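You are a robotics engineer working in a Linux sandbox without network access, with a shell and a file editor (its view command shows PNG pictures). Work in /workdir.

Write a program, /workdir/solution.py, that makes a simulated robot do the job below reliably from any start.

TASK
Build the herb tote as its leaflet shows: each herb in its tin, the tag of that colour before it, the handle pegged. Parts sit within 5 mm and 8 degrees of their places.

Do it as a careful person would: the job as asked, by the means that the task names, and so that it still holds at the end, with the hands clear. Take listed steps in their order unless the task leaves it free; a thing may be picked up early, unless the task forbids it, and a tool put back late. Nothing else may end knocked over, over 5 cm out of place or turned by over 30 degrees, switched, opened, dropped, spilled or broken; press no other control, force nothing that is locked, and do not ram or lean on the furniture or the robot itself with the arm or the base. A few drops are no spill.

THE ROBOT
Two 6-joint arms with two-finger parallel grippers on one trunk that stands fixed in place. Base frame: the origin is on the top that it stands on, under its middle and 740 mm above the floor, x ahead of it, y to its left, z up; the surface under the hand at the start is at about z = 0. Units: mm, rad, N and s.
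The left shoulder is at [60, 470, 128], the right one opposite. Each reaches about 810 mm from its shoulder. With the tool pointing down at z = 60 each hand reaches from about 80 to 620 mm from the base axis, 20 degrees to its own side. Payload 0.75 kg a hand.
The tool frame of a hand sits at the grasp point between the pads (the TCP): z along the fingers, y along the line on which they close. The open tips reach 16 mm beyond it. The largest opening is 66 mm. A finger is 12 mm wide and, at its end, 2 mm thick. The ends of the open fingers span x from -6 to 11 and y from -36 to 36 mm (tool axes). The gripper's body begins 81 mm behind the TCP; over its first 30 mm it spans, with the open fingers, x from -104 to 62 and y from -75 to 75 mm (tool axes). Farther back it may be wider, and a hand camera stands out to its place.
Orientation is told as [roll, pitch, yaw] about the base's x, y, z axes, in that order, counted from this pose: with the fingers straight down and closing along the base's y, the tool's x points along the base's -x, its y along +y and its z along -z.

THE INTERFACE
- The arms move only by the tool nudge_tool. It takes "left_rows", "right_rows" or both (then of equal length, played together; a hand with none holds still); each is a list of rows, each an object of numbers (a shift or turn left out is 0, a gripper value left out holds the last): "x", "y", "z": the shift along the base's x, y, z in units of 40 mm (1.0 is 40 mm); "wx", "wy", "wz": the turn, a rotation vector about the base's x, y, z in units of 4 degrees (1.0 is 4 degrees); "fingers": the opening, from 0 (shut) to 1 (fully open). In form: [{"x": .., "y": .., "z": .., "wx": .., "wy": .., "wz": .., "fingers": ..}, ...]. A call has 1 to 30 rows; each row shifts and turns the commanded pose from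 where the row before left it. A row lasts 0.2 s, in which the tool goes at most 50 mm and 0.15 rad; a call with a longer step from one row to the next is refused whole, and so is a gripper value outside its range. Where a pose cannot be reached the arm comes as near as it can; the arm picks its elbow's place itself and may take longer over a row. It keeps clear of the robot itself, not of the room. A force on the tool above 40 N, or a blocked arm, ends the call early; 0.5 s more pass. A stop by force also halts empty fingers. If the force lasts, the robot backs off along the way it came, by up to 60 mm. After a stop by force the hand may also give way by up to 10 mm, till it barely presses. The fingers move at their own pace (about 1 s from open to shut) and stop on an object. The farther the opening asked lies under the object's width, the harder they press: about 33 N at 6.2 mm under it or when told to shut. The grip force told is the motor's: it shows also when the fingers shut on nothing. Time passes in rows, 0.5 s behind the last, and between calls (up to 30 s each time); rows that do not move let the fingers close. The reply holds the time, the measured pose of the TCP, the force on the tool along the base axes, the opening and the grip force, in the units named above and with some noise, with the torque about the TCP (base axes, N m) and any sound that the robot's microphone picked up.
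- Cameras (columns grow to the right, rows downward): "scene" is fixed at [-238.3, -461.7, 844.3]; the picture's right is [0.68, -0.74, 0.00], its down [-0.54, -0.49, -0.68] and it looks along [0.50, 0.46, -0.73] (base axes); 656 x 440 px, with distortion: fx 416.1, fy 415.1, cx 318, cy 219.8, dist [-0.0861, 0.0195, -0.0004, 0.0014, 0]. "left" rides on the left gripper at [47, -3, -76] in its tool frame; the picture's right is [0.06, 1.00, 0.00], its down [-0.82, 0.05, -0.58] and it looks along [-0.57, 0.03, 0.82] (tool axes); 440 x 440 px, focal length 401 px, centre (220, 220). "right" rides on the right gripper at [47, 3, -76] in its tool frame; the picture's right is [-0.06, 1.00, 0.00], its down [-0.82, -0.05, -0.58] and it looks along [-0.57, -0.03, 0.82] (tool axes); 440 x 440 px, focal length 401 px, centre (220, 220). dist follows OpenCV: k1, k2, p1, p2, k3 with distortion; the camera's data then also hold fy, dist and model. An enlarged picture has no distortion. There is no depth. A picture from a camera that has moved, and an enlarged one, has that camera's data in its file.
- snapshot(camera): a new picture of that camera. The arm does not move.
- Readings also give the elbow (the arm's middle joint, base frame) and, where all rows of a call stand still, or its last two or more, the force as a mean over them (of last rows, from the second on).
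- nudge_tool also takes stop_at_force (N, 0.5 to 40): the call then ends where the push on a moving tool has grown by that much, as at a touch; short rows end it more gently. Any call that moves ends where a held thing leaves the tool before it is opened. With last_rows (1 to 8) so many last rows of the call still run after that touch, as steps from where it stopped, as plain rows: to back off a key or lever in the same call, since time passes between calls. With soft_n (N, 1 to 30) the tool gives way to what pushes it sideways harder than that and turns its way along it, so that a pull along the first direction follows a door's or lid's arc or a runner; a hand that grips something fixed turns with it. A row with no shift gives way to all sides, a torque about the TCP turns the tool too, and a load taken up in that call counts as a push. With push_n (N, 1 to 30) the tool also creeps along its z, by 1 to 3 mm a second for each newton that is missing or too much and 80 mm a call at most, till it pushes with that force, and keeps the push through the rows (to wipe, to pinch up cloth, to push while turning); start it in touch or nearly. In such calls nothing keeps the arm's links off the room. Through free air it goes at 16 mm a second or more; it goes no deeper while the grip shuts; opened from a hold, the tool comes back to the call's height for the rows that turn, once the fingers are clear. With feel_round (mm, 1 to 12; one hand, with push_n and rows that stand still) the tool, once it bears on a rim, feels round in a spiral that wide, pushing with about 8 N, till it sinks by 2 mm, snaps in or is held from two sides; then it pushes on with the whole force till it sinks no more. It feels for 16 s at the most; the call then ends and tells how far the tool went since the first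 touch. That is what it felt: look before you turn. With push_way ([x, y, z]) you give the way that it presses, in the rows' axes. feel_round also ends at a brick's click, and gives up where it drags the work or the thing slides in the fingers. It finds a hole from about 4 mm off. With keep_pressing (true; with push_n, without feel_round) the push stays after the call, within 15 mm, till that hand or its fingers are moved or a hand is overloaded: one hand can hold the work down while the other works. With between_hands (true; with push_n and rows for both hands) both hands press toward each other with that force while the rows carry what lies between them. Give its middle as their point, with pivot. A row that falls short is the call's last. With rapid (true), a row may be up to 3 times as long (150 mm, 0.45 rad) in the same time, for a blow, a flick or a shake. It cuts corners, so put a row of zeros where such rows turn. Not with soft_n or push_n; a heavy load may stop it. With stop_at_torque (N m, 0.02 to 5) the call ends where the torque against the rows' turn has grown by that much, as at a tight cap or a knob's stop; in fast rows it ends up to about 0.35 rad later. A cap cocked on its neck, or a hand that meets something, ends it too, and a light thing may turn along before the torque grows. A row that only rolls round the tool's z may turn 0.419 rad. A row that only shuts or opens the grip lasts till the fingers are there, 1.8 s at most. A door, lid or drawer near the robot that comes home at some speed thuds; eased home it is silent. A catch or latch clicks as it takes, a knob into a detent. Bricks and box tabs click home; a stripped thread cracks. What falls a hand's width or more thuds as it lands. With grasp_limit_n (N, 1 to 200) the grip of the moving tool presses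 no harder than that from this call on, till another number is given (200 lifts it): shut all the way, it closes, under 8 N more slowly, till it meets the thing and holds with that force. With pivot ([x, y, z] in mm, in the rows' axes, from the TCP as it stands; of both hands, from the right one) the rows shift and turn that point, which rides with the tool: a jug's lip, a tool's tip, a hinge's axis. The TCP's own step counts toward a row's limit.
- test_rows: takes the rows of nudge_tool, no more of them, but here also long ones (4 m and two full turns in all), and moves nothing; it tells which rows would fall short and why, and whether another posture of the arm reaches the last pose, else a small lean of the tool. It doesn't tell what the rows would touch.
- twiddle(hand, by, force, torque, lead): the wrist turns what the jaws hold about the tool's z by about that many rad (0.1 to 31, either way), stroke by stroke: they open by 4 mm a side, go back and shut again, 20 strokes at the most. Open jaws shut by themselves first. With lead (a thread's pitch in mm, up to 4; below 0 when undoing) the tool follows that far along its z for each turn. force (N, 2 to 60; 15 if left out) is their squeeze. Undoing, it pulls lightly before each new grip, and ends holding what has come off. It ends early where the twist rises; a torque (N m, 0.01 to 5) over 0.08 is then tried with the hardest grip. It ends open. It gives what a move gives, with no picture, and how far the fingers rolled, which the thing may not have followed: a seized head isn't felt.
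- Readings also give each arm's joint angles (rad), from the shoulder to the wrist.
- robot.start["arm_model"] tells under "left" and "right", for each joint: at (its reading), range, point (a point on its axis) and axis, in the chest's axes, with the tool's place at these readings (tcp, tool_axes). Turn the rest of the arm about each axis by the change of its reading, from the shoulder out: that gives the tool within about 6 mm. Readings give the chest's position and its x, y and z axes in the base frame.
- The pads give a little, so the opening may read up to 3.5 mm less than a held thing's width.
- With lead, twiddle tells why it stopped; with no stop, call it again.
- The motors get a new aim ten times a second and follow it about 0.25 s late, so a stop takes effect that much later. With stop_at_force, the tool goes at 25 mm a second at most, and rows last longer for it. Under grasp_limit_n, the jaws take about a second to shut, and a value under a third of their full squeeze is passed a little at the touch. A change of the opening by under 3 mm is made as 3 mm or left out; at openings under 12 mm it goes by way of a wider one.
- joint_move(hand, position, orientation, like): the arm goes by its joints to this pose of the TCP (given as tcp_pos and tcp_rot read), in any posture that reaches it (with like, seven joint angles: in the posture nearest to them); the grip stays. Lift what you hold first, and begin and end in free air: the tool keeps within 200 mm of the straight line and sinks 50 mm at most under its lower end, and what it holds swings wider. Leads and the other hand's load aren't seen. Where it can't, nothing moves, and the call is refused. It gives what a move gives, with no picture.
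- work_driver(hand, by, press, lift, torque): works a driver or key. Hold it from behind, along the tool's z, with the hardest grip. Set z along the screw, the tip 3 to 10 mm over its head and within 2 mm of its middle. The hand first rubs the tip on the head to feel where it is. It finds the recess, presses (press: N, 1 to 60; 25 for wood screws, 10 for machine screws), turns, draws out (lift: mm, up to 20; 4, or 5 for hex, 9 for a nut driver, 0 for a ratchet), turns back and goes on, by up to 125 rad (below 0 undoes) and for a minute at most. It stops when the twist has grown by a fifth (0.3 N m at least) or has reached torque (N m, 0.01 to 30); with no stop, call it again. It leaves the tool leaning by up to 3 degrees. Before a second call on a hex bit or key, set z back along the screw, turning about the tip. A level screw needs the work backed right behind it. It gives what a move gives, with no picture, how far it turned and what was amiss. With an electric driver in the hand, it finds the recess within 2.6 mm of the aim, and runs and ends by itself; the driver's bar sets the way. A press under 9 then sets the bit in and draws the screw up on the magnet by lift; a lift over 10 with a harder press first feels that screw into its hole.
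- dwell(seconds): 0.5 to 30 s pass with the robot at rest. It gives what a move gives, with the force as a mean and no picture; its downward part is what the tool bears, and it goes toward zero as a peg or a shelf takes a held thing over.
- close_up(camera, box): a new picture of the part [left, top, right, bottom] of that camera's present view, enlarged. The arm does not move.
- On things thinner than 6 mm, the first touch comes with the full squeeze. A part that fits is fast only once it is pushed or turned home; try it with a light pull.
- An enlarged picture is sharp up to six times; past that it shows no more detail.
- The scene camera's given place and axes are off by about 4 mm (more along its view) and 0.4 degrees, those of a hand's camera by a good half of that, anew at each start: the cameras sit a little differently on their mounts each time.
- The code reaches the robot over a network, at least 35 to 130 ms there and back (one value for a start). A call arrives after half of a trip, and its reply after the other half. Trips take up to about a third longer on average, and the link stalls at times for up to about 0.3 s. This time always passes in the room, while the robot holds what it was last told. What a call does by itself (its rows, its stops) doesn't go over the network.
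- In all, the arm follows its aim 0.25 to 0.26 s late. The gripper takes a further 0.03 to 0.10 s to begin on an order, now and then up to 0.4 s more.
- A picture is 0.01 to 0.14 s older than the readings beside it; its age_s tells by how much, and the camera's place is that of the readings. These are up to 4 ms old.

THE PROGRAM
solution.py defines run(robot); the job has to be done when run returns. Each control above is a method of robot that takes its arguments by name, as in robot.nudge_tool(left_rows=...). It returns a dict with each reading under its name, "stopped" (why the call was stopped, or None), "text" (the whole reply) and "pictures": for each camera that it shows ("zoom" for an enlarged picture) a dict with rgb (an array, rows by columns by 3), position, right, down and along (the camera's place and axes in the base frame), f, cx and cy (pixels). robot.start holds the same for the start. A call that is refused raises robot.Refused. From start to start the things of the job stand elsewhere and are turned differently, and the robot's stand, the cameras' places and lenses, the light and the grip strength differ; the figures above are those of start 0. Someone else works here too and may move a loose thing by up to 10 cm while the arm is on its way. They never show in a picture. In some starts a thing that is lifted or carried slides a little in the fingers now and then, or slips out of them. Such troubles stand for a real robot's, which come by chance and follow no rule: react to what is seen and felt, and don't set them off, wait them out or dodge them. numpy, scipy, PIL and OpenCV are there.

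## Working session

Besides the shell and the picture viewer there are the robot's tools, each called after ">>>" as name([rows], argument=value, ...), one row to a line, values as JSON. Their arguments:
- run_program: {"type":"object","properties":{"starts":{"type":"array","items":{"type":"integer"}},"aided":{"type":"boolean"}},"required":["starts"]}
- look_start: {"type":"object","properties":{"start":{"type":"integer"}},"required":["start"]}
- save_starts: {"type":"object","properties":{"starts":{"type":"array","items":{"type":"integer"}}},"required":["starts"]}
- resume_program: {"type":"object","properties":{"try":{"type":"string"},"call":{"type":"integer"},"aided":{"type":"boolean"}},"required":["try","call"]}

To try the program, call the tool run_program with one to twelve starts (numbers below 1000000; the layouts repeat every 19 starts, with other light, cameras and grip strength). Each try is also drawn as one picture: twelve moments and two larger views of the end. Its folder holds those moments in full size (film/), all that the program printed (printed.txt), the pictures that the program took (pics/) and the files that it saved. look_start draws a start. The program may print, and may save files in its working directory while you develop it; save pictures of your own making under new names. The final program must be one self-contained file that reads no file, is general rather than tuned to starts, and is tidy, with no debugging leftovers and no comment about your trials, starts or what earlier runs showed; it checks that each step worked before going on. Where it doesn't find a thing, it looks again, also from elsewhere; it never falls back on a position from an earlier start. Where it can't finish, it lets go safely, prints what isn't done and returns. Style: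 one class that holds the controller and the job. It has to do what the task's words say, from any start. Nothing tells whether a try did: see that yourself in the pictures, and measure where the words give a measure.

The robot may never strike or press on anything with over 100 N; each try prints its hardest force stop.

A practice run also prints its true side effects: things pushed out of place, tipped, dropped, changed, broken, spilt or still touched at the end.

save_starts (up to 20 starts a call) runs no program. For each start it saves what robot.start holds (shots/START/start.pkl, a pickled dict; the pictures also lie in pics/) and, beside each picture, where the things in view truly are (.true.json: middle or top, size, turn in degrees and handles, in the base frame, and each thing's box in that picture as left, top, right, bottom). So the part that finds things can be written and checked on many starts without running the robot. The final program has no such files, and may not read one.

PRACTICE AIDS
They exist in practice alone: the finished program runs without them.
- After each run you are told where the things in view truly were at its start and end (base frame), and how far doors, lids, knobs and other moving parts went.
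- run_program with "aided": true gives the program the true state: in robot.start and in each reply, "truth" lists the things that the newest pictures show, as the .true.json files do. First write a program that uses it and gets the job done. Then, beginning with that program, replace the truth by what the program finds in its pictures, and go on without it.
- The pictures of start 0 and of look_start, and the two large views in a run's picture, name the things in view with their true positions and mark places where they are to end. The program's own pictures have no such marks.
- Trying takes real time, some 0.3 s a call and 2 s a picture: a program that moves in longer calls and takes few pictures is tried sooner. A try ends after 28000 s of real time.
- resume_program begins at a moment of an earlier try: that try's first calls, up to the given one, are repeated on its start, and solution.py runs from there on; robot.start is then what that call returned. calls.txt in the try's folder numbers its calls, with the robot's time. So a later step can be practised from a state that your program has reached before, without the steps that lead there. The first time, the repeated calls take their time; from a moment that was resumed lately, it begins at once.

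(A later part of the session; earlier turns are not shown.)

>>> run_program(starts=[21,23,25,26,29,31,32,35,36,27])

```text
start 21: the program ran to its end; ended at 1534 s after 813 calls; force stops 0; side effects: none; picture: runs/023_start21/film.png
truly, at the start (base frame, mm): pine tote floor middle [284.0, 0.0, 18.0], turned -90.0 degrees; four-hole tin holder middle [183.0, 273.0, 8.0], turned -180.0 degrees; green end board middle [469.0, 410.0, 115.0], turned -90.0 degrees; pine slat middle [397.0, -18.0, 22.0], turned -88.0 degrees; pink herb tag middle [583.0, 461.0, 9.0], turned -97.0 degrees; green end board middle [469.0, 345.0, 115.0], turned -90.0 degrees; pine slat middle [437.0, -17.0, 22.0], turned -88.0 degrees; chive plug middle [521.0, -257.0, 74.0], turned 26.0 degrees; basil plug middle [399.0, -301.0, 63.0], turned 112.0 degrees; blue herb tin middle [255.0, -416.0, 40.0], turned -52.0 degrees; tote handle middle [477.0, -15.0, 26.0], turned -88.0 degrees; blue herb tag middle [232.0, 388.0, 9.0], turned -51.0 degrees; red wooden peg middle [490.0, 203.0, 20.0], turned 35.0 degrees; purple sage plug middle [82.0, -110.0, 66.0], turned -125.0 degrees; red wooden peg middle [360.0, 142.0, 20.0], turned 36.0 degrees; yellow herb tin middle [137.0, 64.0, 40.0], turned 42.0 degrees
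truly, at the end (base frame, mm): pine tote floor middle [285.0, 0.0, 18.0], turned -90.0 degrees; four-hole tin holder middle [183.0, 273.0, 8.0], turned -180.0 degrees; green end board middle [285.0, 152.0, 124.0], turned -90.0 degrees; pine slat middle [328.0, 0.0, 73.0], turned -90.0 degrees; pink herb tag middle [583.0, 461.0, 9.0], turned -97.0 degrees; green end board middle [285.0, -151.0, 124.0], turned -90.0 degrees; pine slat middle [243.0, 0.0, 73.0], turned -90.0 degrees; chive plug middle [521.0, -257.0, 74.0], turned 26.0 degrees; blue herb tin middle [255.0, -416.0, 40.0], turned -52.0 degrees; tote handle middle [285.0, -2.0, 207.0], turned -90.0 degrees; blue herb tag middle [232.0, 388.0, 9.0], turned -51.0 degrees; red wooden peg middle [490.0, 203.0, 20.0], turned 35.0 degrees; purple sage plug middle [82.0, -110.0, 66.0], turned -125.0 degrees; red wooden peg middle [360.0, 142.0, 20.0], turned 36.0 degrees; yellow herb tin middle [137.0, 64.0, 40.0], turned 42.0 degrees; pink herb tin middle [163.0, -269.0, 40.0], turned -137.0 degrees
666 handle it did not come to rest in its place
730 handle it did not come to rest in its place
813 handle it did not come to rest in its place
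gave up 813

start 23: the program ran to its end; ended at 1566 s after 850 calls; force stops 0; side effects: none; picture: runs/023_start23/film.png
truly, at the start (base frame, mm): pine tote floor middle [275.0, 57.0, 18.0], turned -84.0 degrees; four-hole tin holder middle [276.0, 425.0, 8.0], turned -90.0 degrees; green end board middle [458.0, 488.0, 115.0], turned -92.0 degrees; pine slat middle [395.0, 87.0, 22.0], turned -98.0 degrees; pink herb tag middle [288.0, 381.0, 15.0], turned -136.0 degrees; green end board middle [457.0, 423.0, 115.0], turned -92.0 degrees; pine slat middle [435.0, 81.0, 22.0], turned -98.0 degrees; chive plug middle [452.0, -319.0, 74.0], turned -93.0 degrees; basil plug middle [379.0, -396.0, 63.0], turned 125.0 degrees; blue herb tin middle [121.0, 27.0, 40.0], turned -95.0 degrees; tote handle middle [471.0, 21.0, 26.0], turned 87.0 degrees; blue herb tag middle [605.0, 435.0, 9.0], turned -121.0 degrees; red wooden peg middle [545.0, 536.0, 20.0], turned -160.0 degrees; purple sage plug middle [335.0, -161.0, 66.0], turned -176.0 degrees; yellow herb tin middle [86.0, -152.0, 40.0], turned -25.0 degrees; pink herb tin middle [282.0, -425.0, 40.0], turned -86.0 degrees
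truly, at the end (base frame, mm): pine tote floor middle [276.0, 56.0, 18.0], turned -84.0 degrees; four-hole tin holder middle [276.0, 425.0, 8.0], turned -90.0 degrees; green end board middle [259.0, 206.0, 124.0], turned -84.0 degrees; pine slat middle [318.0, 61.0, 73.0], turned 96.0 degrees; pink herb tag middle [288.0, 381.0, 15.0], turned -136.0 degrees; green end board middle [292.0, -94.0, 124.0], turned -84.0 degrees; pine slat middle [234.0, 52.0, 73.0], turned -84.0 degrees; chive plug middle [452.0, -319.0, 74.0], turned -93.0 degrees; basil plug middle [379.0, -396.0, 63.0], turned 125.0 degrees; blue herb tin middle [121.0, 27.0, 40.0], turned -95.0 degrees; tote handle middle [276.0, 57.0, 207.0], turned 96.0 degrees; blue herb tag middle [605.0, 435.0, 9.0], turned -121.0 degrees; red wooden peg middle [259.0, 223.0, 212.0], turned 176.0 degrees; purple sage plug middle [335.0, -161.0, 66.0], turned -176.0 degrees; red wooden peg middle [294.0, -109.0, 212.0], turned -106.0 degrees; yellow herb tin middle [86.0, -152.0, 40.0], turned -25.0 degrees
left: [] 850

start 25: the program ran to its end; ended at 1692 s after 983 calls; force stops 0; side effects: none; picture: runs/023_start25/film.png
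truly, at the start (base frame, mm): pine tote floor middle [292.0, 5.0, 18.0], turned -90.0 degrees; four-hole tin holder middle [269.0, 335.0, 8.0], turned -90.0 degrees; green end board middle [513.0, 409.0, 115.0], turned -94.0 degrees; pine slat middle [390.0, 2.0, 22.0], turned -89.0 degrees; pink herb tag middle [208.0, 331.0, 10.0], turned -37.0 degrees; green end board middle [508.0, 345.0, 115.0], turned -94.0 degrees; pine slat middle [430.0, 2.0, 22.0], turned -89.0 degrees; chive plug middle [404.0, -223.0, 74.0], turned 82.0 degrees; basil plug middle [328.0, -375.0, 63.0], turned -102.0 degrees; blue herb tin middle [475.0, -307.0, 40.0], turned 153.0 degrees; tote handle middle [470.0, 3.0, 26.0], turned -89.0 degrees; blue herb tag middle [203.0, 408.0, 9.0], turned -8.0 degrees; purple sage plug middle [151.0, -73.0, 66.0], turned 89.0 degrees; red wooden peg middle [199.0, 17.0, 20.0], turned 70.0 degrees; yellow herb tin middle [211.0, -281.0, 40.0], turned -63.0 degrees; pink herb tin middle [307.0, -239.0, 40.0], turned 105.0 degrees
truly, at the end (base frame, mm): pine tote floor middle [292.0, 5.0, 18.0], turned -90.0 degrees; four-hole tin holder middle [269.0, 335.0, 8.0], turned -90.0 degrees; green end board middle [291.0, -146.0, 124.0], turned -90.0 degrees; pine slat middle [335.0, 4.0, 73.0], turned -90.0 degrees; pink herb tag middle [208.0, 331.0, 10.0], turned -37.0 degrees; green end board middle [292.0, 157.0, 124.0], turned -90.0 degrees; pine slat middle [249.0, 5.0, 73.0], turned -90.0 degrees; chive plug middle [404.0, -223.0, 74.0], turned 82.0 degrees; basil plug middle [328.0, -375.0, 63.0], turned -102.0 degrees; blue herb tin middle [475.0, -307.0, 40.0], turned 153.0 degrees; tote handle middle [292.0, 3.0, 207.0], turned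 -90.0 degrees; blue herb tag middle [203.0, 408.0, 9.0], turned -8.0 degrees; red wooden peg middle [463.0, 464.0, 20.0], turned 169.0 degrees; purple sage plug middle [151.0, -73.0, 66.0], turned 89.0 degrees; red wooden peg middle [199.0, 17.0, 20.0], turned 70.0 degrees; yellow herb tin middle [211.0, -281.0, 40.0], turned -63.0 degrees
821 handle it did not come to rest in its place
902 handle it did not come to rest in its place
983 handle it did not come to rest in its place
gave up 983

start 26: the program ran to its end; ended at 1580 s after 833 calls; force stops 0; side effects: none; picture: runs/023_start26/film.png
truly, at the start (base frame, mm): pine tote floor middle [308.0, 4.0, 18.0], turned -87.0 degrees; four-hole tin holder middle [275.0, 326.0, 8.0], turned -87.0 degrees; green end board middle [458.0, 402.0, 115.0], turned -84.0 degrees; pine slat middle [404.0, -6.0, 22.0], turned -90.0 degrees; green end board middle [465.0, 337.0, 115.0], turned -84.0 degrees; pine slat middle [444.0, -6.0, 22.0], turned -90.0 degrees; chive plug middle [468.0, -242.0, 74.0], turned -148.0 degrees; basil plug middle [167.0, -333.0, 63.0], turned -25.0 degrees; blue herb tin middle [288.0, -459.0, 40.0], turned 127.0 degrees; tote handle middle [484.0, -6.0, 26.0], turned -90.0 degrees; blue herb tag middle [140.0, 234.0, 9.0], turned 133.0 degrees; red wooden peg middle [480.0, 483.0, 20.0], turned -84.0 degrees; purple sage plug middle [262.0, -269.0, 66.0], turned 161.0 degrees; red wooden peg middle [123.0, 54.0, 20.0], turned 41.0 degrees; yellow herb tin middle [342.0, -219.0, 40.0], turned 98.0 degrees; pink herb tin middle [440.0, -336.0, 40.0], turned -117.0 degrees
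truly, at the end (base frame, mm): pine tote floor middle [308.0, 4.0, 18.0], turned -87.0 degrees; four-hole tin holder middle [275.0, 326.0, 8.0], turned -87.0 degrees; green end board middle [300.0, 155.0, 124.0], turned -87.0 degrees; pine slat middle [350.0, 6.0, 73.0], turned -87.0 degrees; pink herb tag middle [208.0, 363.0, 8.0], turned -94.0 degrees; green end board middle [316.0, -147.0, 124.0], turned -87.0 degrees; pine slat middle [265.0, 2.0, 73.0], turned -87.0 degrees; chive plug middle [468.0, -242.0, 74.0], turned -148.0 degrees; basil plug middle [167.0, -333.0, 63.0], turned -25.0 degrees; blue herb tin middle [288.0, -459.0, 40.0], turned 127.0 degrees; tote handle middle [308.0, 4.0, 207.0], turned -87.0 degrees; blue herb tag middle [140.0, 234.0, 9.0], turned 133.0 degrees; red wooden peg middle [318.0, -163.0, 212.0], turned -72.0 degrees; purple sage plug middle [262.0, -269.0, 66.0], turned 161.0 degrees; red wooden peg middle [299.0, 170.0, 212.0], turned 165.0 degrees; yellow herb tin middle [342.0, -219.0, 40.0], turned 98.0 degrees
618 handle it did not come to rest in its place
left: [] 833

start 29: the program ran to its end; ended at 1727 s after 1045 calls; force stops 0; side effects: none; picture: runs/023_start29/film.png
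truly, at the start (base frame, mm): pine tote floor middle [284.0, 0.0, 18.0], turned -90.0 degrees; four-hole tin holder middle [272.0, 377.0, 8.0], turned -91.0 degrees; green end board middle [475.0, 411.0, 115.0], turned -87.0 degrees; pine slat middle [409.0, -15.0, 22.0], turned -86.0 degrees; pink herb tag middle [509.0, 475.0, 9.0], turned -149.0 degrees; green end board middle [478.0, 346.0, 115.0], turned -87.0 degrees; pine slat middle [449.0, -12.0, 22.0], turned -86.0 degrees; chive plug middle [560.0, -365.0, 74.0], turned -76.0 degrees; basil plug middle [356.0, -457.0, 63.0], turned -123.0 degrees; blue herb tin middle [58.0, -285.0, 40.0], turned 65.0 degrees; tote handle middle [489.0, -10.0, 26.0], turned -86.0 degrees; blue herb tag middle [253.0, 409.0, 12.0], turned 89.0 degrees; red wooden peg middle [612.0, 298.0, 20.0], turned -34.0 degrees; purple sage plug middle [455.0, -238.0, 66.0], turned -173.0 degrees; red wooden peg middle [288.0, 204.0, 20.0], turned -49.0 degrees; yellow herb tin middle [131.0, -92.0, 40.0], turned 150.0 degrees
truly, at the end (base frame, mm): pine tote floor middle [286.0, -2.0, 18.0], turned -90.0 degrees; four-hole tin holder middle [272.0, 377.0, 8.0], turned -91.0 degrees; green end board middle [286.0, 149.0, 124.0], turned -90.0 degrees; pine slat middle [328.0, -3.0, 73.0], turned -90.0 degrees; pink herb tag middle [509.0, 475.0, 9.0], turned -149.0 degrees; green end board middle [285.0, -154.0, 124.0], turned -90.0 degrees; pine slat middle [243.0, -2.0, 73.0], turned -90.0 degrees; chive plug middle [560.0, -365.0, 74.0], turned -76.0 degrees; basil plug middle [356.0, -457.0, 63.0], turned -123.0 degrees; blue herb tin middle [58.0, -285.0, 40.0], turned 65.0 degrees; tote handle middle [285.0, -1.0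, 207.0], turned -90.0 degrees; blue herb tag middle [253.0, 409.0, 12.0], turned 89.0 degrees; red wooden peg middle [284.0, -168.0, 212.0], turned -47.0 degrees; purple sage plug middle [455.0, -238.0, 66.0], turned -173.0 degrees; red wooden peg middle [286.0, 166.0, 212.0], turned -59.0 degrees; yellow herb tin middle [131.0, -92.0, 40.0], turned 150.0 degrees
left: [] 1045

start 31: the program ran to its end; ended at 1384 s after 768 calls; force stops 0; side effects: none; picture: runs/023_start31/film.png
truly, at the start (base frame, mm): pine tote floor middle [206.0, 26.0, 18.0], turned 124.0 degrees; four-hole tin holder middle [109.0, 280.0, 8.0], turned -170.0 degrees; green end board middle [462.0, 397.0, 115.0], turned -89.0 degrees; pine slat middle [390.0, -11.0, 22.0], turned -89.0 degrees; pink herb tag middle [223.0, 420.0, 9.0], turned -10.0 degrees; green end board middle [464.0, 332.0, 115.0], turned -89.0 degrees; pine slat middle [430.0, -11.0, 22.0], turned -89.0 degrees; chive plug middle [478.0, -333.0, 74.0], turned -168.0 degrees; basil plug middle [376.0, -328.0, 63.0], turned -57.0 degrees; blue herb tin middle [288.0, -331.0, 40.0], turned 86.0 degrees; tote handle middle [470.0, -10.0, 26.0], turned -89.0 degrees; blue herb tag middle [430.0, 481.0, 9.0], turned 119.0 degrees; red wooden peg middle [274.0, 482.0, 20.0], turned -131.0 degrees; purple sage plug middle [414.0, -238.0, 66.0], turned -100.0 degrees; red wooden peg middle [578.0, 263.0, 20.0], turned -9.0 degrees; yellow herb tin middle [310.0, -226.0, 40.0], turned 100.0 degrees
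truly, at the end (base frame, mm): pine tote floor middle [206.0, 26.0, 18.0], turned 124.0 degrees; four-hole tin holder middle [109.0, 280.0, 8.0], turned -170.0 degrees; green end board middle [291.0, -99.0, 124.0], turned -56.0 degrees; pine slat middle [240.0, 50.0, 73.0], turned -56.0 degrees; pink herb tag middle [223.0, 420.0, 9.0], turned -10.0 degrees; green end board middle [120.0, 151.0, 124.0], turned 124.0 degrees; pine slat middle [171.0, 2.0, 73.0], turned -56.0 degrees; chive plug middle [478.0, -333.0, 74.0], turned -168.0 degrees; basil plug middle [376.0, -328.0, 63.0], turned -57.0 degrees; blue herb tin middle [288.0, -331.0, 40.0], turned 86.0 degrees; tote handle middle [206.0, 25.0, 207.0], turned -55.0 degrees; blue herb tag middle [430.0, 481.0, 9.0], turned 119.0 degrees; red wooden peg middle [111.0, 162.0, 212.0], turned -68.0 degrees; purple sage plug middle [414.0, -238.0, 66.0], turned -100.0 degrees; red wooden peg middle [302.0, -112.0, 212.0], turned 17.0 degrees; yellow herb tin middle [310.0, -226.0, 40.0], turned 100.0 degrees
left: [] 768

start 32: the program ran to its end; ended at 1378 s after 756 calls; force stops 0; side effects: none; picture: runs/023_start32/film.png
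truly, at the start (base frame, mm): pine tote floor middle [190.0, -6.0, 18.0], turned 89.0 degrees; four-hole tin holder middle [268.0, 328.0, 8.0], turned -89.0 degrees; green end board middle [494.0, 433.0, 115.0], turned -86.0 degrees; pine slat middle [402.0, 21.0, 22.0], turned -90.0 degrees; pink herb tag middle [166.0, 359.0, 9.0], turned 86.0 degrees; green end board middle [498.0, 368.0, 115.0], turned -86.0 degrees; pine slat middle [442.0, 21.0, 22.0], turned -90.0 degrees; chive plug middle [474.0, -441.0, 74.0], turned -74.0 degrees; basil plug middle [324.0, -489.0, 63.0], turned 52.0 degrees; blue herb tin middle [444.0, -256.0, 40.0], turned 89.0 degrees; tote handle middle [482.0, 21.0, 26.0], turned -90.0 degrees; blue herb tag middle [343.0, 518.0, 9.0], turned -51.0 degrees; red wooden peg middle [341.0, 94.0, 20.0], turned 7.0 degrees; purple sage plug middle [321.0, 14.0, 66.0], turned -127.0 degrees; red wooden peg middle [412.0, 496.0, 20.0], turned -163.0 degrees; yellow herb tin middle [522.0, -345.0, 40.0], turned 178.0 degrees
truly, at the end (base frame, mm): pine tote floor middle [190.0, -7.0, 18.0], turned 89.0 degrees; four-hole tin holder middle [268.0, 328.0, 8.0], turned -89.0 degrees; green end board middle [188.0, -158.0, 124.0], turned -91.0 degrees; pine slat middle [234.0, -8.0, 73.0], turned -91.0 degrees; pink herb tag middle [166.0, 359.0, 9.0], turned 86.0 degrees; green end board middle [193.0, 145.0, 124.0], turned -91.0 degrees; pine slat middle [149.0, -6.0, 73.0], turned -91.0 degrees; chive plug middle [474.0, -441.0, 74.0], turned -74.0 degrees; basil plug middle [324.0, -489.0, 63.0], turned 52.0 degrees; blue herb tin middle [444.0, -256.0, 40.0], turned 89.0 degrees; tote handle middle [191.0, -5.0, 207.0], turned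 -91.0 degrees; blue herb tag middle [343.0, 518.0, 9.0], turned -51.0 degrees; red wooden peg middle [194.0, 161.0, 212.0], turned 68.0 degrees; purple sage plug middle [321.0, 14.0, 66.0], turned -127.0 degrees; red wooden peg middle [189.0, -173.0, 212.0], turned -177.0 degrees; yellow herb tin middle [522.0, -345.0, 40.0], turned 178.0 degrees
left: [] 756

start 35: the program ran to its end; ended at 1362 s after 730 calls; force stops 0; side effects: none; picture: runs/023_start35/film.png
truly, at the start (base frame, mm): pine tote floor middle [284.0, 200.0, 18.0], turned -90.0 degrees; four-hole tin holder middle [206.0, 558.0, 8.0], turned 102.0 degrees; green end board middle [469.0, 610.0, 115.0], turned -90.0 degrees; pine slat middle [399.0, 200.0, 22.0], turned -90.0 degrees; pink herb tag middle [285.0, 421.0, 9.0], turned 23.0 degrees; green end board middle [469.0, 545.0, 115.0], turned -90.0 degrees; pine slat middle [439.0, 200.0, 22.0], turned -90.0 degrees; chive plug middle [435.0, -237.0, 74.0], turned -166.0 degrees; basil plug middle [542.0, -270.0, 63.0], turned 135.0 degrees; blue herb tin middle [262.0, -38.0, 40.0], turned -149.0 degrees; tote handle middle [479.0, 200.0, 26.0], turned -90.0 degrees; blue herb tag middle [199.0, 231.0, 9.0], turned -128.0 degrees; red wooden peg middle [571.0, 420.0, 20.0], turned 121.0 degrees; purple sage plug middle [150.0, 180.0, 66.0], turned 173.0 degrees; red wooden peg middle [623.0, 401.0, 20.0], turned -74.0 degrees; yellow herb tin middle [511.0, -162.0, 40.0], turned 98.0 degrees
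truly, at the end (base frame, mm): pine tote floor middle [284.0, 199.0, 18.0], turned -90.0 degrees; four-hole tin holder middle [206.0, 558.0, 8.0], turned 102.0 degrees; green end board middle [284.0, 351.0, 124.0], turned -90.0 degrees; pine slat middle [241.0, 199.0, 73.0], turned -90.0 degrees; pink herb tag middle [285.0, 421.0, 9.0], turned 23.0 degrees; green end board middle [284.0, 48.0, 124.0], turned -90.0 degrees; pine slat middle [327.0, 199.0, 73.0], turned -90.0 degrees; chive plug middle [435.0, -237.0, 74.0], turned -166.0 degrees; basil plug middle [542.0, -270.0, 63.0], turned 135.0 degrees; blue herb tin middle [262.0, -38.0, 40.0], turned -149.0 degrees; tote handle middle [283.0, 199.0, 207.0], turned -90.0 degrees; blue herb tag middle [199.0, 231.0, 9.0], turned -128.0 degrees; red wooden peg middle [283.0, 366.0, 212.0], turned 122.0 degrees; purple sage plug middle [150.0, 180.0, 66.0], turned 173.0 degrees; red wooden peg middle [283.0, 32.0, 212.0], turned -87.0 degrees; yellow herb tin middle [511.0, -162.0, 40.0], turned 98.0 degrees
136 board 1 no free way was found
left: [] 730

start 36: the program ran to its end; ended at 1618 s after 845 calls; force stops 0; side effects: none; picture: runs/023_start36/film.png
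truly, at the start (base frame, mm): pine tote floor middle [297.0, 15.0, 18.0], turned -93.0 degrees; four-hole tin holder middle [272.0, 338.0, 8.0], turned -88.0 degrees; green end board middle [469.0, 410.0, 115.0], turned -90.0 degrees; pine slat middle [404.0, -9.0, 22.0], turned -90.0 degrees; pink herb tag middle [585.0, 348.0, 9.0], turned -30.0 degrees; green end board middle [469.0, 345.0, 115.0], turned -90.0 degrees; pine slat middle [444.0, -9.0, 22.0], turned -90.0 degrees; chive plug middle [120.0, -218.0, 74.0], turned 29.0 degrees; basil plug middle [301.0, -416.0, 63.0], turned -115.0 degrees; blue herb tin middle [379.0, -382.0, 40.0], turned 5.0 degrees; tote handle middle [484.0, -9.0, 26.0], turned -90.0 degrees; blue herb tag middle [165.0, 158.0, 9.0], turned 73.0 degrees; red wooden peg middle [437.0, 205.0, 20.0], turned -117.0 degrees; red wooden peg middle [354.0, 500.0, 20.0], turned -25.0 degrees; yellow herb tin middle [136.0, -315.0, 40.0], turned 39.0 degrees; pink herb tin middle [462.0, -341.0, 40.0], turned 89.0 degrees
truly, at the end (base frame, mm): pine tote floor middle [297.0, 16.0, 18.0], turned -93.0 degrees; four-hole tin holder middle [272.0, 338.0, 8.0], turned -88.0 degrees; green end board middle [289.0, -135.0, 124.0], turned -93.0 degrees; pine slat middle [340.0, 14.0, 73.0], turned -93.0 degrees; pink herb tag middle [585.0, 348.0, 9.0], turned -30.0 degrees; green end board middle [306.0, 167.0, 124.0], turned -93.0 degrees; pine slat middle [255.0, 19.0, 73.0], turned -93.0 degrees; chive plug middle [120.0, -218.0, 74.0], turned 29.0 degrees; basil plug middle [301.0, -416.0, 63.0], turned -115.0 degrees; blue herb tin middle [379.0, -382.0, 40.0], turned 5.0 degrees; tote handle middle [298.0, 15.0, 207.0], turned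 -94.0 degrees; blue herb tag middle [165.0, 158.0, 9.0], turned 73.0 degrees; red wooden peg middle [308.0, 181.0, 212.0], turned -114.0 degrees; purple sage plug middle [278.0, -218.0, 66.0], turned -141.0 degrees; red wooden peg middle [287.0, -151.0, 212.0], turned -49.0 degrees; yellow herb tin middle [136.0, -315.0, 40.0], turned 39.0 degrees
left: [] 845

start 27: the program ran to its end; ended at 2105 s after 1194 calls; force stops 0; side effects: none; picture: runs/023_start27/film.png
truly, at the start (base frame, mm): pine tote floor middle [195.0, 14.0, 18.0], turned 122.0 degrees; four-hole tin holder middle [256.0, 340.0, 8.0], turned -91.0 degrees; green end board middle [469.0, 410.0, 115.0], turned -90.0 degrees; pine slat middle [364.0, -5.0, 22.0], turned -88.0 degrees; pink herb tag middle [584.0, 386.0, 9.0], turned -3.0 degrees; green end board middle [469.0, 345.0, 115.0], turned -90.0 degrees; pine slat middle [404.0, -4.0, 22.0], turned -88.0 degrees; chive plug middle [417.0, -391.0, 74.0], turned 101.0 degrees; basil plug middle [314.0, -507.0, 63.0], turned -39.0 degrees; blue herb tin middle [139.0, -316.0, 40.0], turned -23.0 degrees; tote handle middle [444.0, -2.0, 26.0], turned -88.0 degrees; blue herb tag middle [379.0, 504.0, 9.0], turned 75.0 degrees; red wooden peg middle [577.0, 239.0, 20.0], turned -52.0 degrees; purple sage plug middle [570.0, -305.0, 66.0], turned -160.0 degrees; red wooden peg middle [174.0, 248.0, 20.0], turned -63.0 degrees; yellow herb tin middle [257.0, -331.0, 40.0], turned -39.0 degrees
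truly, at the end (base frame, mm): pine tote floor middle [194.0, 14.0, 18.0], turned 122.0 degrees; four-hole tin holder middle [256.0, 340.0, 8.0], turned -91.0 degrees; green end board middle [274.0, -114.0, 124.0], turned -58.0 degrees; pine slat middle [230.0, 37.0, 73.0], turned -58.0 degrees; pink herb tag middle [584.0, 386.0, 9.0], turned -3.0 degrees; green end board middle [114.0, 142.0, 124.0], turned 122.0 degrees; pine slat middle [157.0, -8.0, 73.0], turned -58.0 degrees; chive plug middle [417.0, -391.0, 74.0], turned 101.0 degrees; basil plug middle [314.0, -507.0, 63.0], turned -39.0 degrees; blue herb tin middle [139.0, -316.0, 40.0], turned -23.0 degrees; tote handle middle [194.0, 13.0, 207.0], turned -58.0 degrees; blue herb tag middle [379.0, 504.0, 9.0], turned 75.0 degrees; red wooden peg middle [106.0, 156.0, 212.0], turned -9.0 degrees; purple sage plug middle [570.0, -305.0, 66.0], turned -160.0 degrees; red wooden peg middle [282.0, -129.0, 212.0], turned 57.0 degrees; yellow herb tin middle [257.0, -331.0, 40.0], turned -39.0 degrees
287 slat 1 the fingers met something
1063 handle it did not come to rest in its place
left: [] 1194
```

```bash
cd /workdir; for s in 21 25; do echo == $s; grep -nE "STATE|TROUBLE|shuffle|even_out|misfit handle|let_go" runs/023_start$s/log.txt | tail -32 | cut -c1-170; done
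```

```text
== 21
189: 470   80  misfit handle = 263.17 0.03
205: 494   82   STATE  h -50.4 lean [ 0.2 -1.2] ends [ 1.2 81.5  1.2 41.7] floor [288.7   0.8]
211: 503   84    STATE  h -43.2 lean [-2.6 -1. ] ends [-3.6 44.2 -1.   5.3] floor [288.4   0.9]
225: 530   86    STATE  h -24.3 lean [-2.6  4.6] ends [ 0.5 45.5 -0.4  2.6] floor [288.3   1.4]
231: 534   87    STATE  h -14.7 lean [-2.7  2.7] ends [ 2.5 43.   0.6  2.1] floor [288.1   1.2]
236: 538   88    STATE  h 6.2 lean [-2.8  5.7] ends [ 0.7 40.3  0.3 -0.6] floor [288.2   1.3]
241: 542   89    STATE  h 29.2 lean [-2.7  5.9] ends [ 0.4 37.9  0.4 -3.4] floor [288.2   1.3]
246: 547   90    STATE  h 50.5 lean [-2.7  5.4] ends [ 2.8 34.9  0.4 -5.9] floor [288.2   1.3]
253: 561   93    STATE  h 47.6 lean [-1.4  4. ] ends [-2.   2.5 -0.1  2.6] floor [289.5   0.5]
257: 576   96    STATE  h 50.3 lean [-0.9  4.2] ends [ 2.3  1.1 -0.3  1.2] floor [289.3   0.7]
268: 599   98    STATE  h 27.1 lean [-2.2 -0.2] ends [-0.1  2.4 -0.5  2. ] floor [289.4   0.3]
273: 606   99    STATE  h 15.5 lean [-1.2 -1.1] ends [ 0.7  2.1 -0.3  2.6] floor [289.5   0.1]
278: 613  100    STATE  h 0.7 lean [ 0.8 -0.1] ends [-0.9  2.7 -0.3  2.6] floor [289.6   0.2]
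280: 613  100   > shuffle left
289: 657  107   > let_go left
293: 666  109   misfit handle = 2.63 0.00
295: 666  109  STATE stays False h 2.1 lean [-0.2  0.6] ends [0.9 1.6 0.7 1.1] floor [288.5   0.4]
296: 666  109  TROUBLE handle it did not come to rest in its place
299: 669  110  misfit handle = 3.28 0.01
300: 669  110  > even_out
311: 687  110   > shuffle left
320: 721  117   > let_go left
325: 730  120   misfit handle = 2.40 0.03
327: 730  120  STATE stays False h 2.1 lean [-0.6 -0.4] ends [1.3 0.4 0.  1.5] floor [288.5   0.5]
328: 730  120  TROUBLE handle it did not come to rest in its place
332: 736  121  misfit handle = 2.70 0.03
333: 736  121  > even_out
343: 757  122   > shuffle left
351: 804  130   > let_go left
355: 813  132   misfit handle = 1.89 0.01
357: 813  132  STATE stays False h 1.7 lean [-0.7  0.1] ends [ 1.1  1.1 -0.9  0.8] floor [289.1  -0.1]
358: 813  132  TROUBLE handle it did not come to rest in its place
== 25
232: 626   92   > let_go left
241: 651   96  misfit handle = 253.79 0.01
257: 673   98   STATE  h 47.3 lean [-0.6 -1.2] ends [-1.3 39.9  0.2 81.3] floor [289.    5.1]
262: 681  100    STATE  h 49.1 lean [-0.4 -1.4] ends [ 0.7  4.8 -1.  46.1] floor [288.9   5. ]
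272: 701  100    STATE  h 25.9 lean [-1.3 -1.3] ends [-0.2  3.6 -0.8 42.4] floor [288.9   5. ]
277: 706  101    STATE  h 17.2 lean [-6.5 -1.2] ends [-0.1  3.  -0.5 42.8] floor [288.9   5. ]
282: 711  102    STATE  h -6.3 lean [-6.4 -1.1] ends [ 0.5  0.2 -2.  41.5] floor [288.9   5. ]
287: 717  103    STATE  h -27.9 lean [-6.6 -1. ] ends [-1.  -3.4 -1.7 37.5] floor [288.9   5. ]
292: 725  104    STATE  h -48.5 lean [-5.7 -1.2] ends [ 0.6 -6.3 -0.3 36.8] floor [288.9   5. ]
299: 734  107    STATE  h -48.6 lean [-3.9 -0.3] ends [-1.   2.3 -1.9  2.6] floor [290.3   5.3]
310: 756  107    STATE  h -26.9 lean [-4. -0.] ends [-0.1  4.3 -0.7  2.7] floor [290.3   5.3]
315: 762  108    STATE  h -14.6 lean [-4.2  4.5] ends [-0.5  2.6 -0.6  1.8] floor [290.3   5.3]
320: 767  108    STATE  h 3.3 lean [-4.2  0.3] ends [-0.6  2.7  0.2  1.8] floor [290.3   5.3]
322: 767  108   > shuffle right
329: 812  113   > let_go right
334: 821  116   misfit handle = 2.93 0.00
336: 821  116  STATE stays False h 2.3 lean [-0.2 -3.9] ends [-0.9  1.6 -0.1  1.9] floor [289.1   5.1]
337: 821  116  TROUBLE handle it did not come to rest in its place
340: 824  117  misfit handle = 3.36 0.00
341: 824  117  > even_out
352: 840  117   > shuffle left
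360: 892  124   > let_go left
365: 902  126   misfit handle = 1.46 0.01
367: 902  126  STATE stays False h 1.0 lean [-0.1 -2.9] ends [ 1.1  1.4 -1.   0.7] floor [289.7   5. ]
368: 902  126  TROUBLE handle it did not come to rest in its place
371: 905  127  misfit handle = 2.81 0.01
372: 905  127  > even_out
383: 926  127   > shuffle left
391: 973  134   > let_go left
396: 983  136   misfit handle = 2.56 0.01
398: 983  136  STATE stays False h 2.3 lean [-0.3  0.2] ends [-0.1  1.3  0.5  1.1] floor [290.1   5.3]
399: 983  136  TROUBLE handle it did not come to rest in its place
```

```bash
cd /workdir; sed -n 280,358p runs/023_start21/log.txt | cut -c1-260
```

```text
 613  100   > shuffle left
 622  101    fit#61 slrrr [handle s0.62 n679 d[ 0.   2.1 -0.8  0.   0.4 -0. ]] [board 1 s0.62 n409 d[-0.2  0.9 -0.5 -0.4 -0.  -0. ]] [board 2 s0.66 n394 d[-0.3  0.7  0.2 -0.5 -0.3 -0.2]] [floor s0.68 n577 d[-0. -0. -0. -0.  0. -0.]]
 622  103    fit#62 slrrr [handle s0.62 n680 d[-0.1 -1.7  0.4  0.   0.1  0.1]] [board 1 s0.62 n404 d[-0.4  0.3  0.1 -0.1 -0.1 -0. ]] [board 2 s0.66 n396 d[-0.4  0.2  0.  -0.1 -0.1 -0. ]] [floor s0.68 n574 d[-0.4  0.2  0.  -0.   0.   0. ]]
 629  103    settle left = 0.53
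 635  104    fit#63 slrr [handle s0.62 n581 d[ 0.2  1.2  0.1  0.1  0.2 -0. ]] [board 1 s0.65 n331 d[-0.5 -1.2 -0.3  0.9 -0.  -0. ]] [board 2 s0.67 n428 d[ 0.4 -2.1  0.2  1.1  0.1 -0.1]] [floor s0.67 n703 d[-0.3 -0.1 -0.1  0.   0.   0.1]]
 635  105    fit#64 slrr [handle s0.62 n579 d[ 0.1 -1.4  0.1  0.   0.1  0. ]] [board 1 s0.65 n331 d[-0.2  0.2  0.  -0.  -0.  -0. ]] [board 2 s0.67 n434 d[-0.3  0.2  0.  -0.  -0.  -0. ]] [floor s0.67 n697 d[-0.3  0.2  0.   0.   0.   0. ]]
 642  105    settle left = 0.82
 648  106    fit#65 slrr [handle s0.60 n571 d[ 0.1 -0.4 -0.3  0.2 -0.  -0.1]] [board 1 s0.65 n316 d[ 0.1  0.1 -0.2  0.   0.1  0. ]] [board 2 s0.63 n451 d[ 0.6  0.  -0.2  0.1 -0.   0.2]] [floor s0.68 n677 d[ 0.1  0.6 -0.1  0.   0.1  0.1]]
 657  107    settle left = 0.95
 657  107   > let_go left
 659  107    fingers left 34.0 -> 34.0 0.1
 660  107  > is_home handle
 666  108   fit#66 slrl [handle s0.64 n705 d[ 1.2 -1.7  0.4 -0.1  0.2  0. ]] [board 1 s0.64 n270 d[ 0.1  1.5  0.4 -0.5  0.1  0.1]] [board 2 s0.63 n541 d[-0.1  1.4  0.1 -0.6  0.1 -0. ]] [floor s0.71 n528 d[-0.1 -0.6  0.2 -0.   0.1  0. ]]
 666  109   misfit handle = 2.63 0.00
 666  109  < is_home False
 666  109  STATE stays False h 2.1 lean [-0.2  0.6] ends [0.9 1.6 0.7 1.1] floor [288.5   0.4]
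 666  109  TROUBLE handle it did not come to rest in its place
 666  109  > locate handle
 669  109   fit#67 slr [handle s0.63 n693 d[-0.4 -0.7  0.4  0.1  0.2  0.1]]
 669  110  misfit handle = 3.28 0.01
 669  110  > even_out
 669  110   plan handle (0.8, ['left w18 at[0. 0. 0.] z[ 0.6  0.  -0.8]'])
 670  110   fingers left 34.0 -> 34.0 0.1
 674  110   settle left = 0.97
 675  110   fit#68 l [handle s0.79 n66 d[ 1.3  0.  -1.1  0.1  0.   0. ]]
 676  110   settle left = 1.46
 677  110   fit#69 l [handle s0.78 n69 d[ 0.2 -0.  -0.4 -0.   0.  -0. ]]
 680  110   settle left = 0.60
 683  110   advance short -0.6 err [ 0.9 -0.4 -0.4  0.1 -0.1  0.1] F [-0.1  0.   2.1] w 34.0
 686  110   settle left = 0.93
 687  110   fingers left 0.0 -> 17.0 32.9
 687  110   > shuffle left
 695  111    fit#70 slrr [handle s0.62 n614 d[-0.2  0.2  0.5 -0.3 -0.1 -0.3]] [board 1 s0.65 n315 d[ 0.1  0.   0.4 -0.2 -0.  -0. ]] [board 2 s0.64 n451 d[ 0.2 -0.1 -0.1 -0.3 -0.   0. ]] [floor s0.64 n561 d[ 0.5  0.1 -0.3 -0.   0.  -0. ]]
 695  113    fit#71 slrr [handle s0.62 n610 d[ 0.2 -1.  -0.  -0.  -0.   0.2]] [board 1 s0.63 n313 d[-0.2  0.1  0.3 -0.1 -0.  -0. ]] [board 2 s0.64 n457 d[-0.3  0.2  0.2 -0.1 -0.1  0. ]] [floor s0.64 n561 d[-0.2  0.3  0.1 -0.   0.  -0. ]]
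 702  113    settle left = 0.99
 708  114    fit#72 slrr [handle s0.63 n625 d[ 0.3 -0.2 -0.4  0.2 -0.6  0.1]] [board 1 s0.64 n311 d[-0.  -0.6  0.5  0.2 -0.1 -0. ]] [board 2 s0.63 n457 d[-0.2 -0.3  0.2  0.2 -0.  -0.2]] [floor s0.62 n593 d[ 0.2 -0.3 -0.3  0.  -0.  -0. ]]
 708  115    fit#73 slrr [handle s0.63 n624 d[ 0.  -1.7 -0.5 -0.  -0.1  0.1]] [board 1 s0.64 n311 d[-0.3  0.   0.2 -0.  -0.1 -0. ]] [board 2 s0.63 n460 d[-0.5  0.2  0.2 -0.  -0.1 -0. ]] [floor s0.62 n592 d[-0.3  0.2  0.  -0.  -0.   0. ]]
 715  115    settle left = 0.46
 721  116    fit#74 slrr [handle s0.62 n620 d[ 0.5  0.  -0.3  0.2  0.9 -0.2]] [board 1 s0.64 n315 d[ 0.7 -0.  -0.4 -0.1  0.1 -0.1]] [board 2 s0.65 n487 d[ 0.7 -0.1 -0.8 -0.   0.2  0.2]] [floor s0.63 n666 d[-0.1 -0.2  0.3  0.1  0.1  0. ]]
 721  117    fit#75 slrr [handle s0.62 n614 d[ 0.4 -0.3 -0.1  0.1  0.2  0.2]] [board 1 s0.64 n315 d[-0.1  0.   0.  -0.  -0.  -0. ]] [board 2 s0.65 n485 d[-0.2  0.1 -0.  -0.  -0.   0. ]] [floor s0.63 n665 d[-0.2  0.1  0.   0.   0.   0. ]]
 721  117   > let_go left
 723  118    fingers left 34.0 -> 34.0 0.0
 724  118  > is_home handle
 730  119   fit#76 slrr [handle s0.64 n711 d[ 0.4 -1.3 -1.2  0.   0.1  0. ]] [board 1 s0.65 n330 d[ 0.  -0.2 -0.3  0.1  0.   0. ]] [board 2 s0.65 n532 d[ 0.3 -0.1 -0.2 -0.2  0.1  0. ]] [floor s0.67 n635 d[ 0.2  0.   0.2  0.   0.1 -0. ]]
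 730  120   fit#77 slrr [handle s0.64 n709 d[ 0.3 -1.   0.1  0.   0.   0. ]] [board 1 s0.65 n331 d[-0.  -0.  -0.1  0.   0.   0. ]] [board 2 s0.65 n532 d[-0.  -0.  -0.1 -0.  -0.  -0. ]] [floor s0.67 n634 d[-0.  -0.  -0.1  0.   0.  -0. ]]
 730  120   misfit handle = 2.40 0.03
 730  120  < is_home False
 730  120  STATE stays False h 2.1 lean [-0.6 -0.4] ends [1.3 0.4 0.  1.5] floor [288.5   0.5]
 730  120  TROUBLE handle it did not come to rest in its place
 730  120  > locate handle
 736  120   fit#78 slrr [handle s0.65 n701 d[ 0.3 -0.3  0.3 -0.   0.1 -0. ]]
 736  121   fit#79 slrr [handle s0.65 n700 d[ 0.1 -0.9  0.1  0.   0.  -0. ]]
 736  121  misfit handle = 2.70 0.03
 736  121  > even_out
 736  121   plan handle (0.8, ['left w18 at[0. 0. 0.] z[ 0.6  0.  -0.8]'])
 743  121   settle left = 1.29
 744  121   fit#80 l [handle s0.78 n65 d[ 0.5  0.  -0.7  0.   0.   0.2]]
 747  121   settle left = 1.31
 748  121   fit#81 l [handle s0.79 n69 d[-0.3 -0.  -0.3 -0.  -0.   0. ]]
 752  122   settle left = 0.30
 755  122   advance short 0.5 err [ 1.   1.  -0.2  0.2  0.1  0.2] F [-0.2  1.3  0.8] w 34.0
 756  122   settle left = 0.59
 757  122   fingers left 0.0 -> 17.0 32.9
 757  122   > shuffle left
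 769  123    fit#82 slrrr [handle s0.64 n695 d[-0.7 -0.1  0.8  0.2  0.3 -0.1]] [board 1 s0.64 n398 d[ 0.5 -0.6 -0.3  0.1  0.   0. ]] [board 2 s0.65 n565 d[ 0.2 -0.6  0.2  0.  -0.1  0.1]] [floor s0.65 n1002 d[ 0.5 -0.2 -0.4 -0.1 -0.1 -0.2]]
 769  125    fit#83 slrrr [handle s0.64 n701 d[ 0.2 -0.9  0.3  0.   0.1  0. ]] [board 1 s0.64 n397 d[-0.2  0.  -0.  -0.  -0.   0. ]] [board 2 s0.65 n565 d[-0.2  0.   0.  -0.  -0.   0. ]] [floor s0.66 n1004 d[-0.2  0.1  0.  -0.  -0.  -0. ]]
 779  125    settle left = 1.18
 788  126    fit#84 slrrr [handle s0.65 n728 d[-0.3  0.8  0.3 -0.3  0.3 -0.3]] [board 1 s0.61 n391 d[-0.   1.1 -0.5 -0.6  0.  -0. ]] [board 2 s0.62 n546 d[-0.3  0.4  0.2 -0.2 -0.  -0.1]] [floor s0.65 n724 d[ 0.2 -0.3  0.1  0.  -0.   0. ]]
 795  127    settle left = 0.69
 804  128    fit#85 slrrr [handle s0.62 n767 d[-0.2 -1.   0.4  0.2  0.3  0.1]] [board 1 s0.63 n390 d[ 0.1 -2.   0.2  1.1  0.   0. ]] [board 2 s0.64 n578 d[ 0.5 -1.8  0.4  0.9  0.1  0. ]] [floor s0.69 n889 d[-0.3 -0.   0.3 -0.  -0.   0.1]]
 804  130    fit#86 slrrr [handle s0.62 n767 d[ 0.1 -1.1  0.6  0.   0.1  0.2]] [board 1 s0.63 n395 d[-0.2  0.1  0.1 -0.  -0.  -0. ]] [board 2 s0.64 n577 d[-0.2  0.1  0.1 -0.  -0.   0. ]] [floor s0.69 n892 d[-0.3  0.2  0.1 -0.   0.   0. ]]
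 804  130   > let_go left
 806  130    fingers left 34.0 -> 34.0 0.1
 807  130  > is_home handle
 813  131   fit#87 slrr [handle s0.66 n661 d[ 0.7 -0.4 -0.4  0.2  0.2 -0.1]] [board 1 s0.65 n334 d[ 0.4  1.2 -0.  -0.6 -0.   0.1]] [board 2 s0.63 n475 d[ 0.1  1.4 -0.5 -0.5  0.1 -0. ]] [floor s0.68 n791 d[ 0.6 -0.3 -0.5 -0.   0.  -0.1]]
 813  132   misfit handle = 1.89 0.01
 813  132  < is_home False
 813  132  STATE stays False h 1.7 lean [-0.7  0.1] ends [ 1.1  1.1 -0.9  0.8] floor [289.1  -0.1]
 813  132  TROUBLE handle it did not come to rest in its place
```

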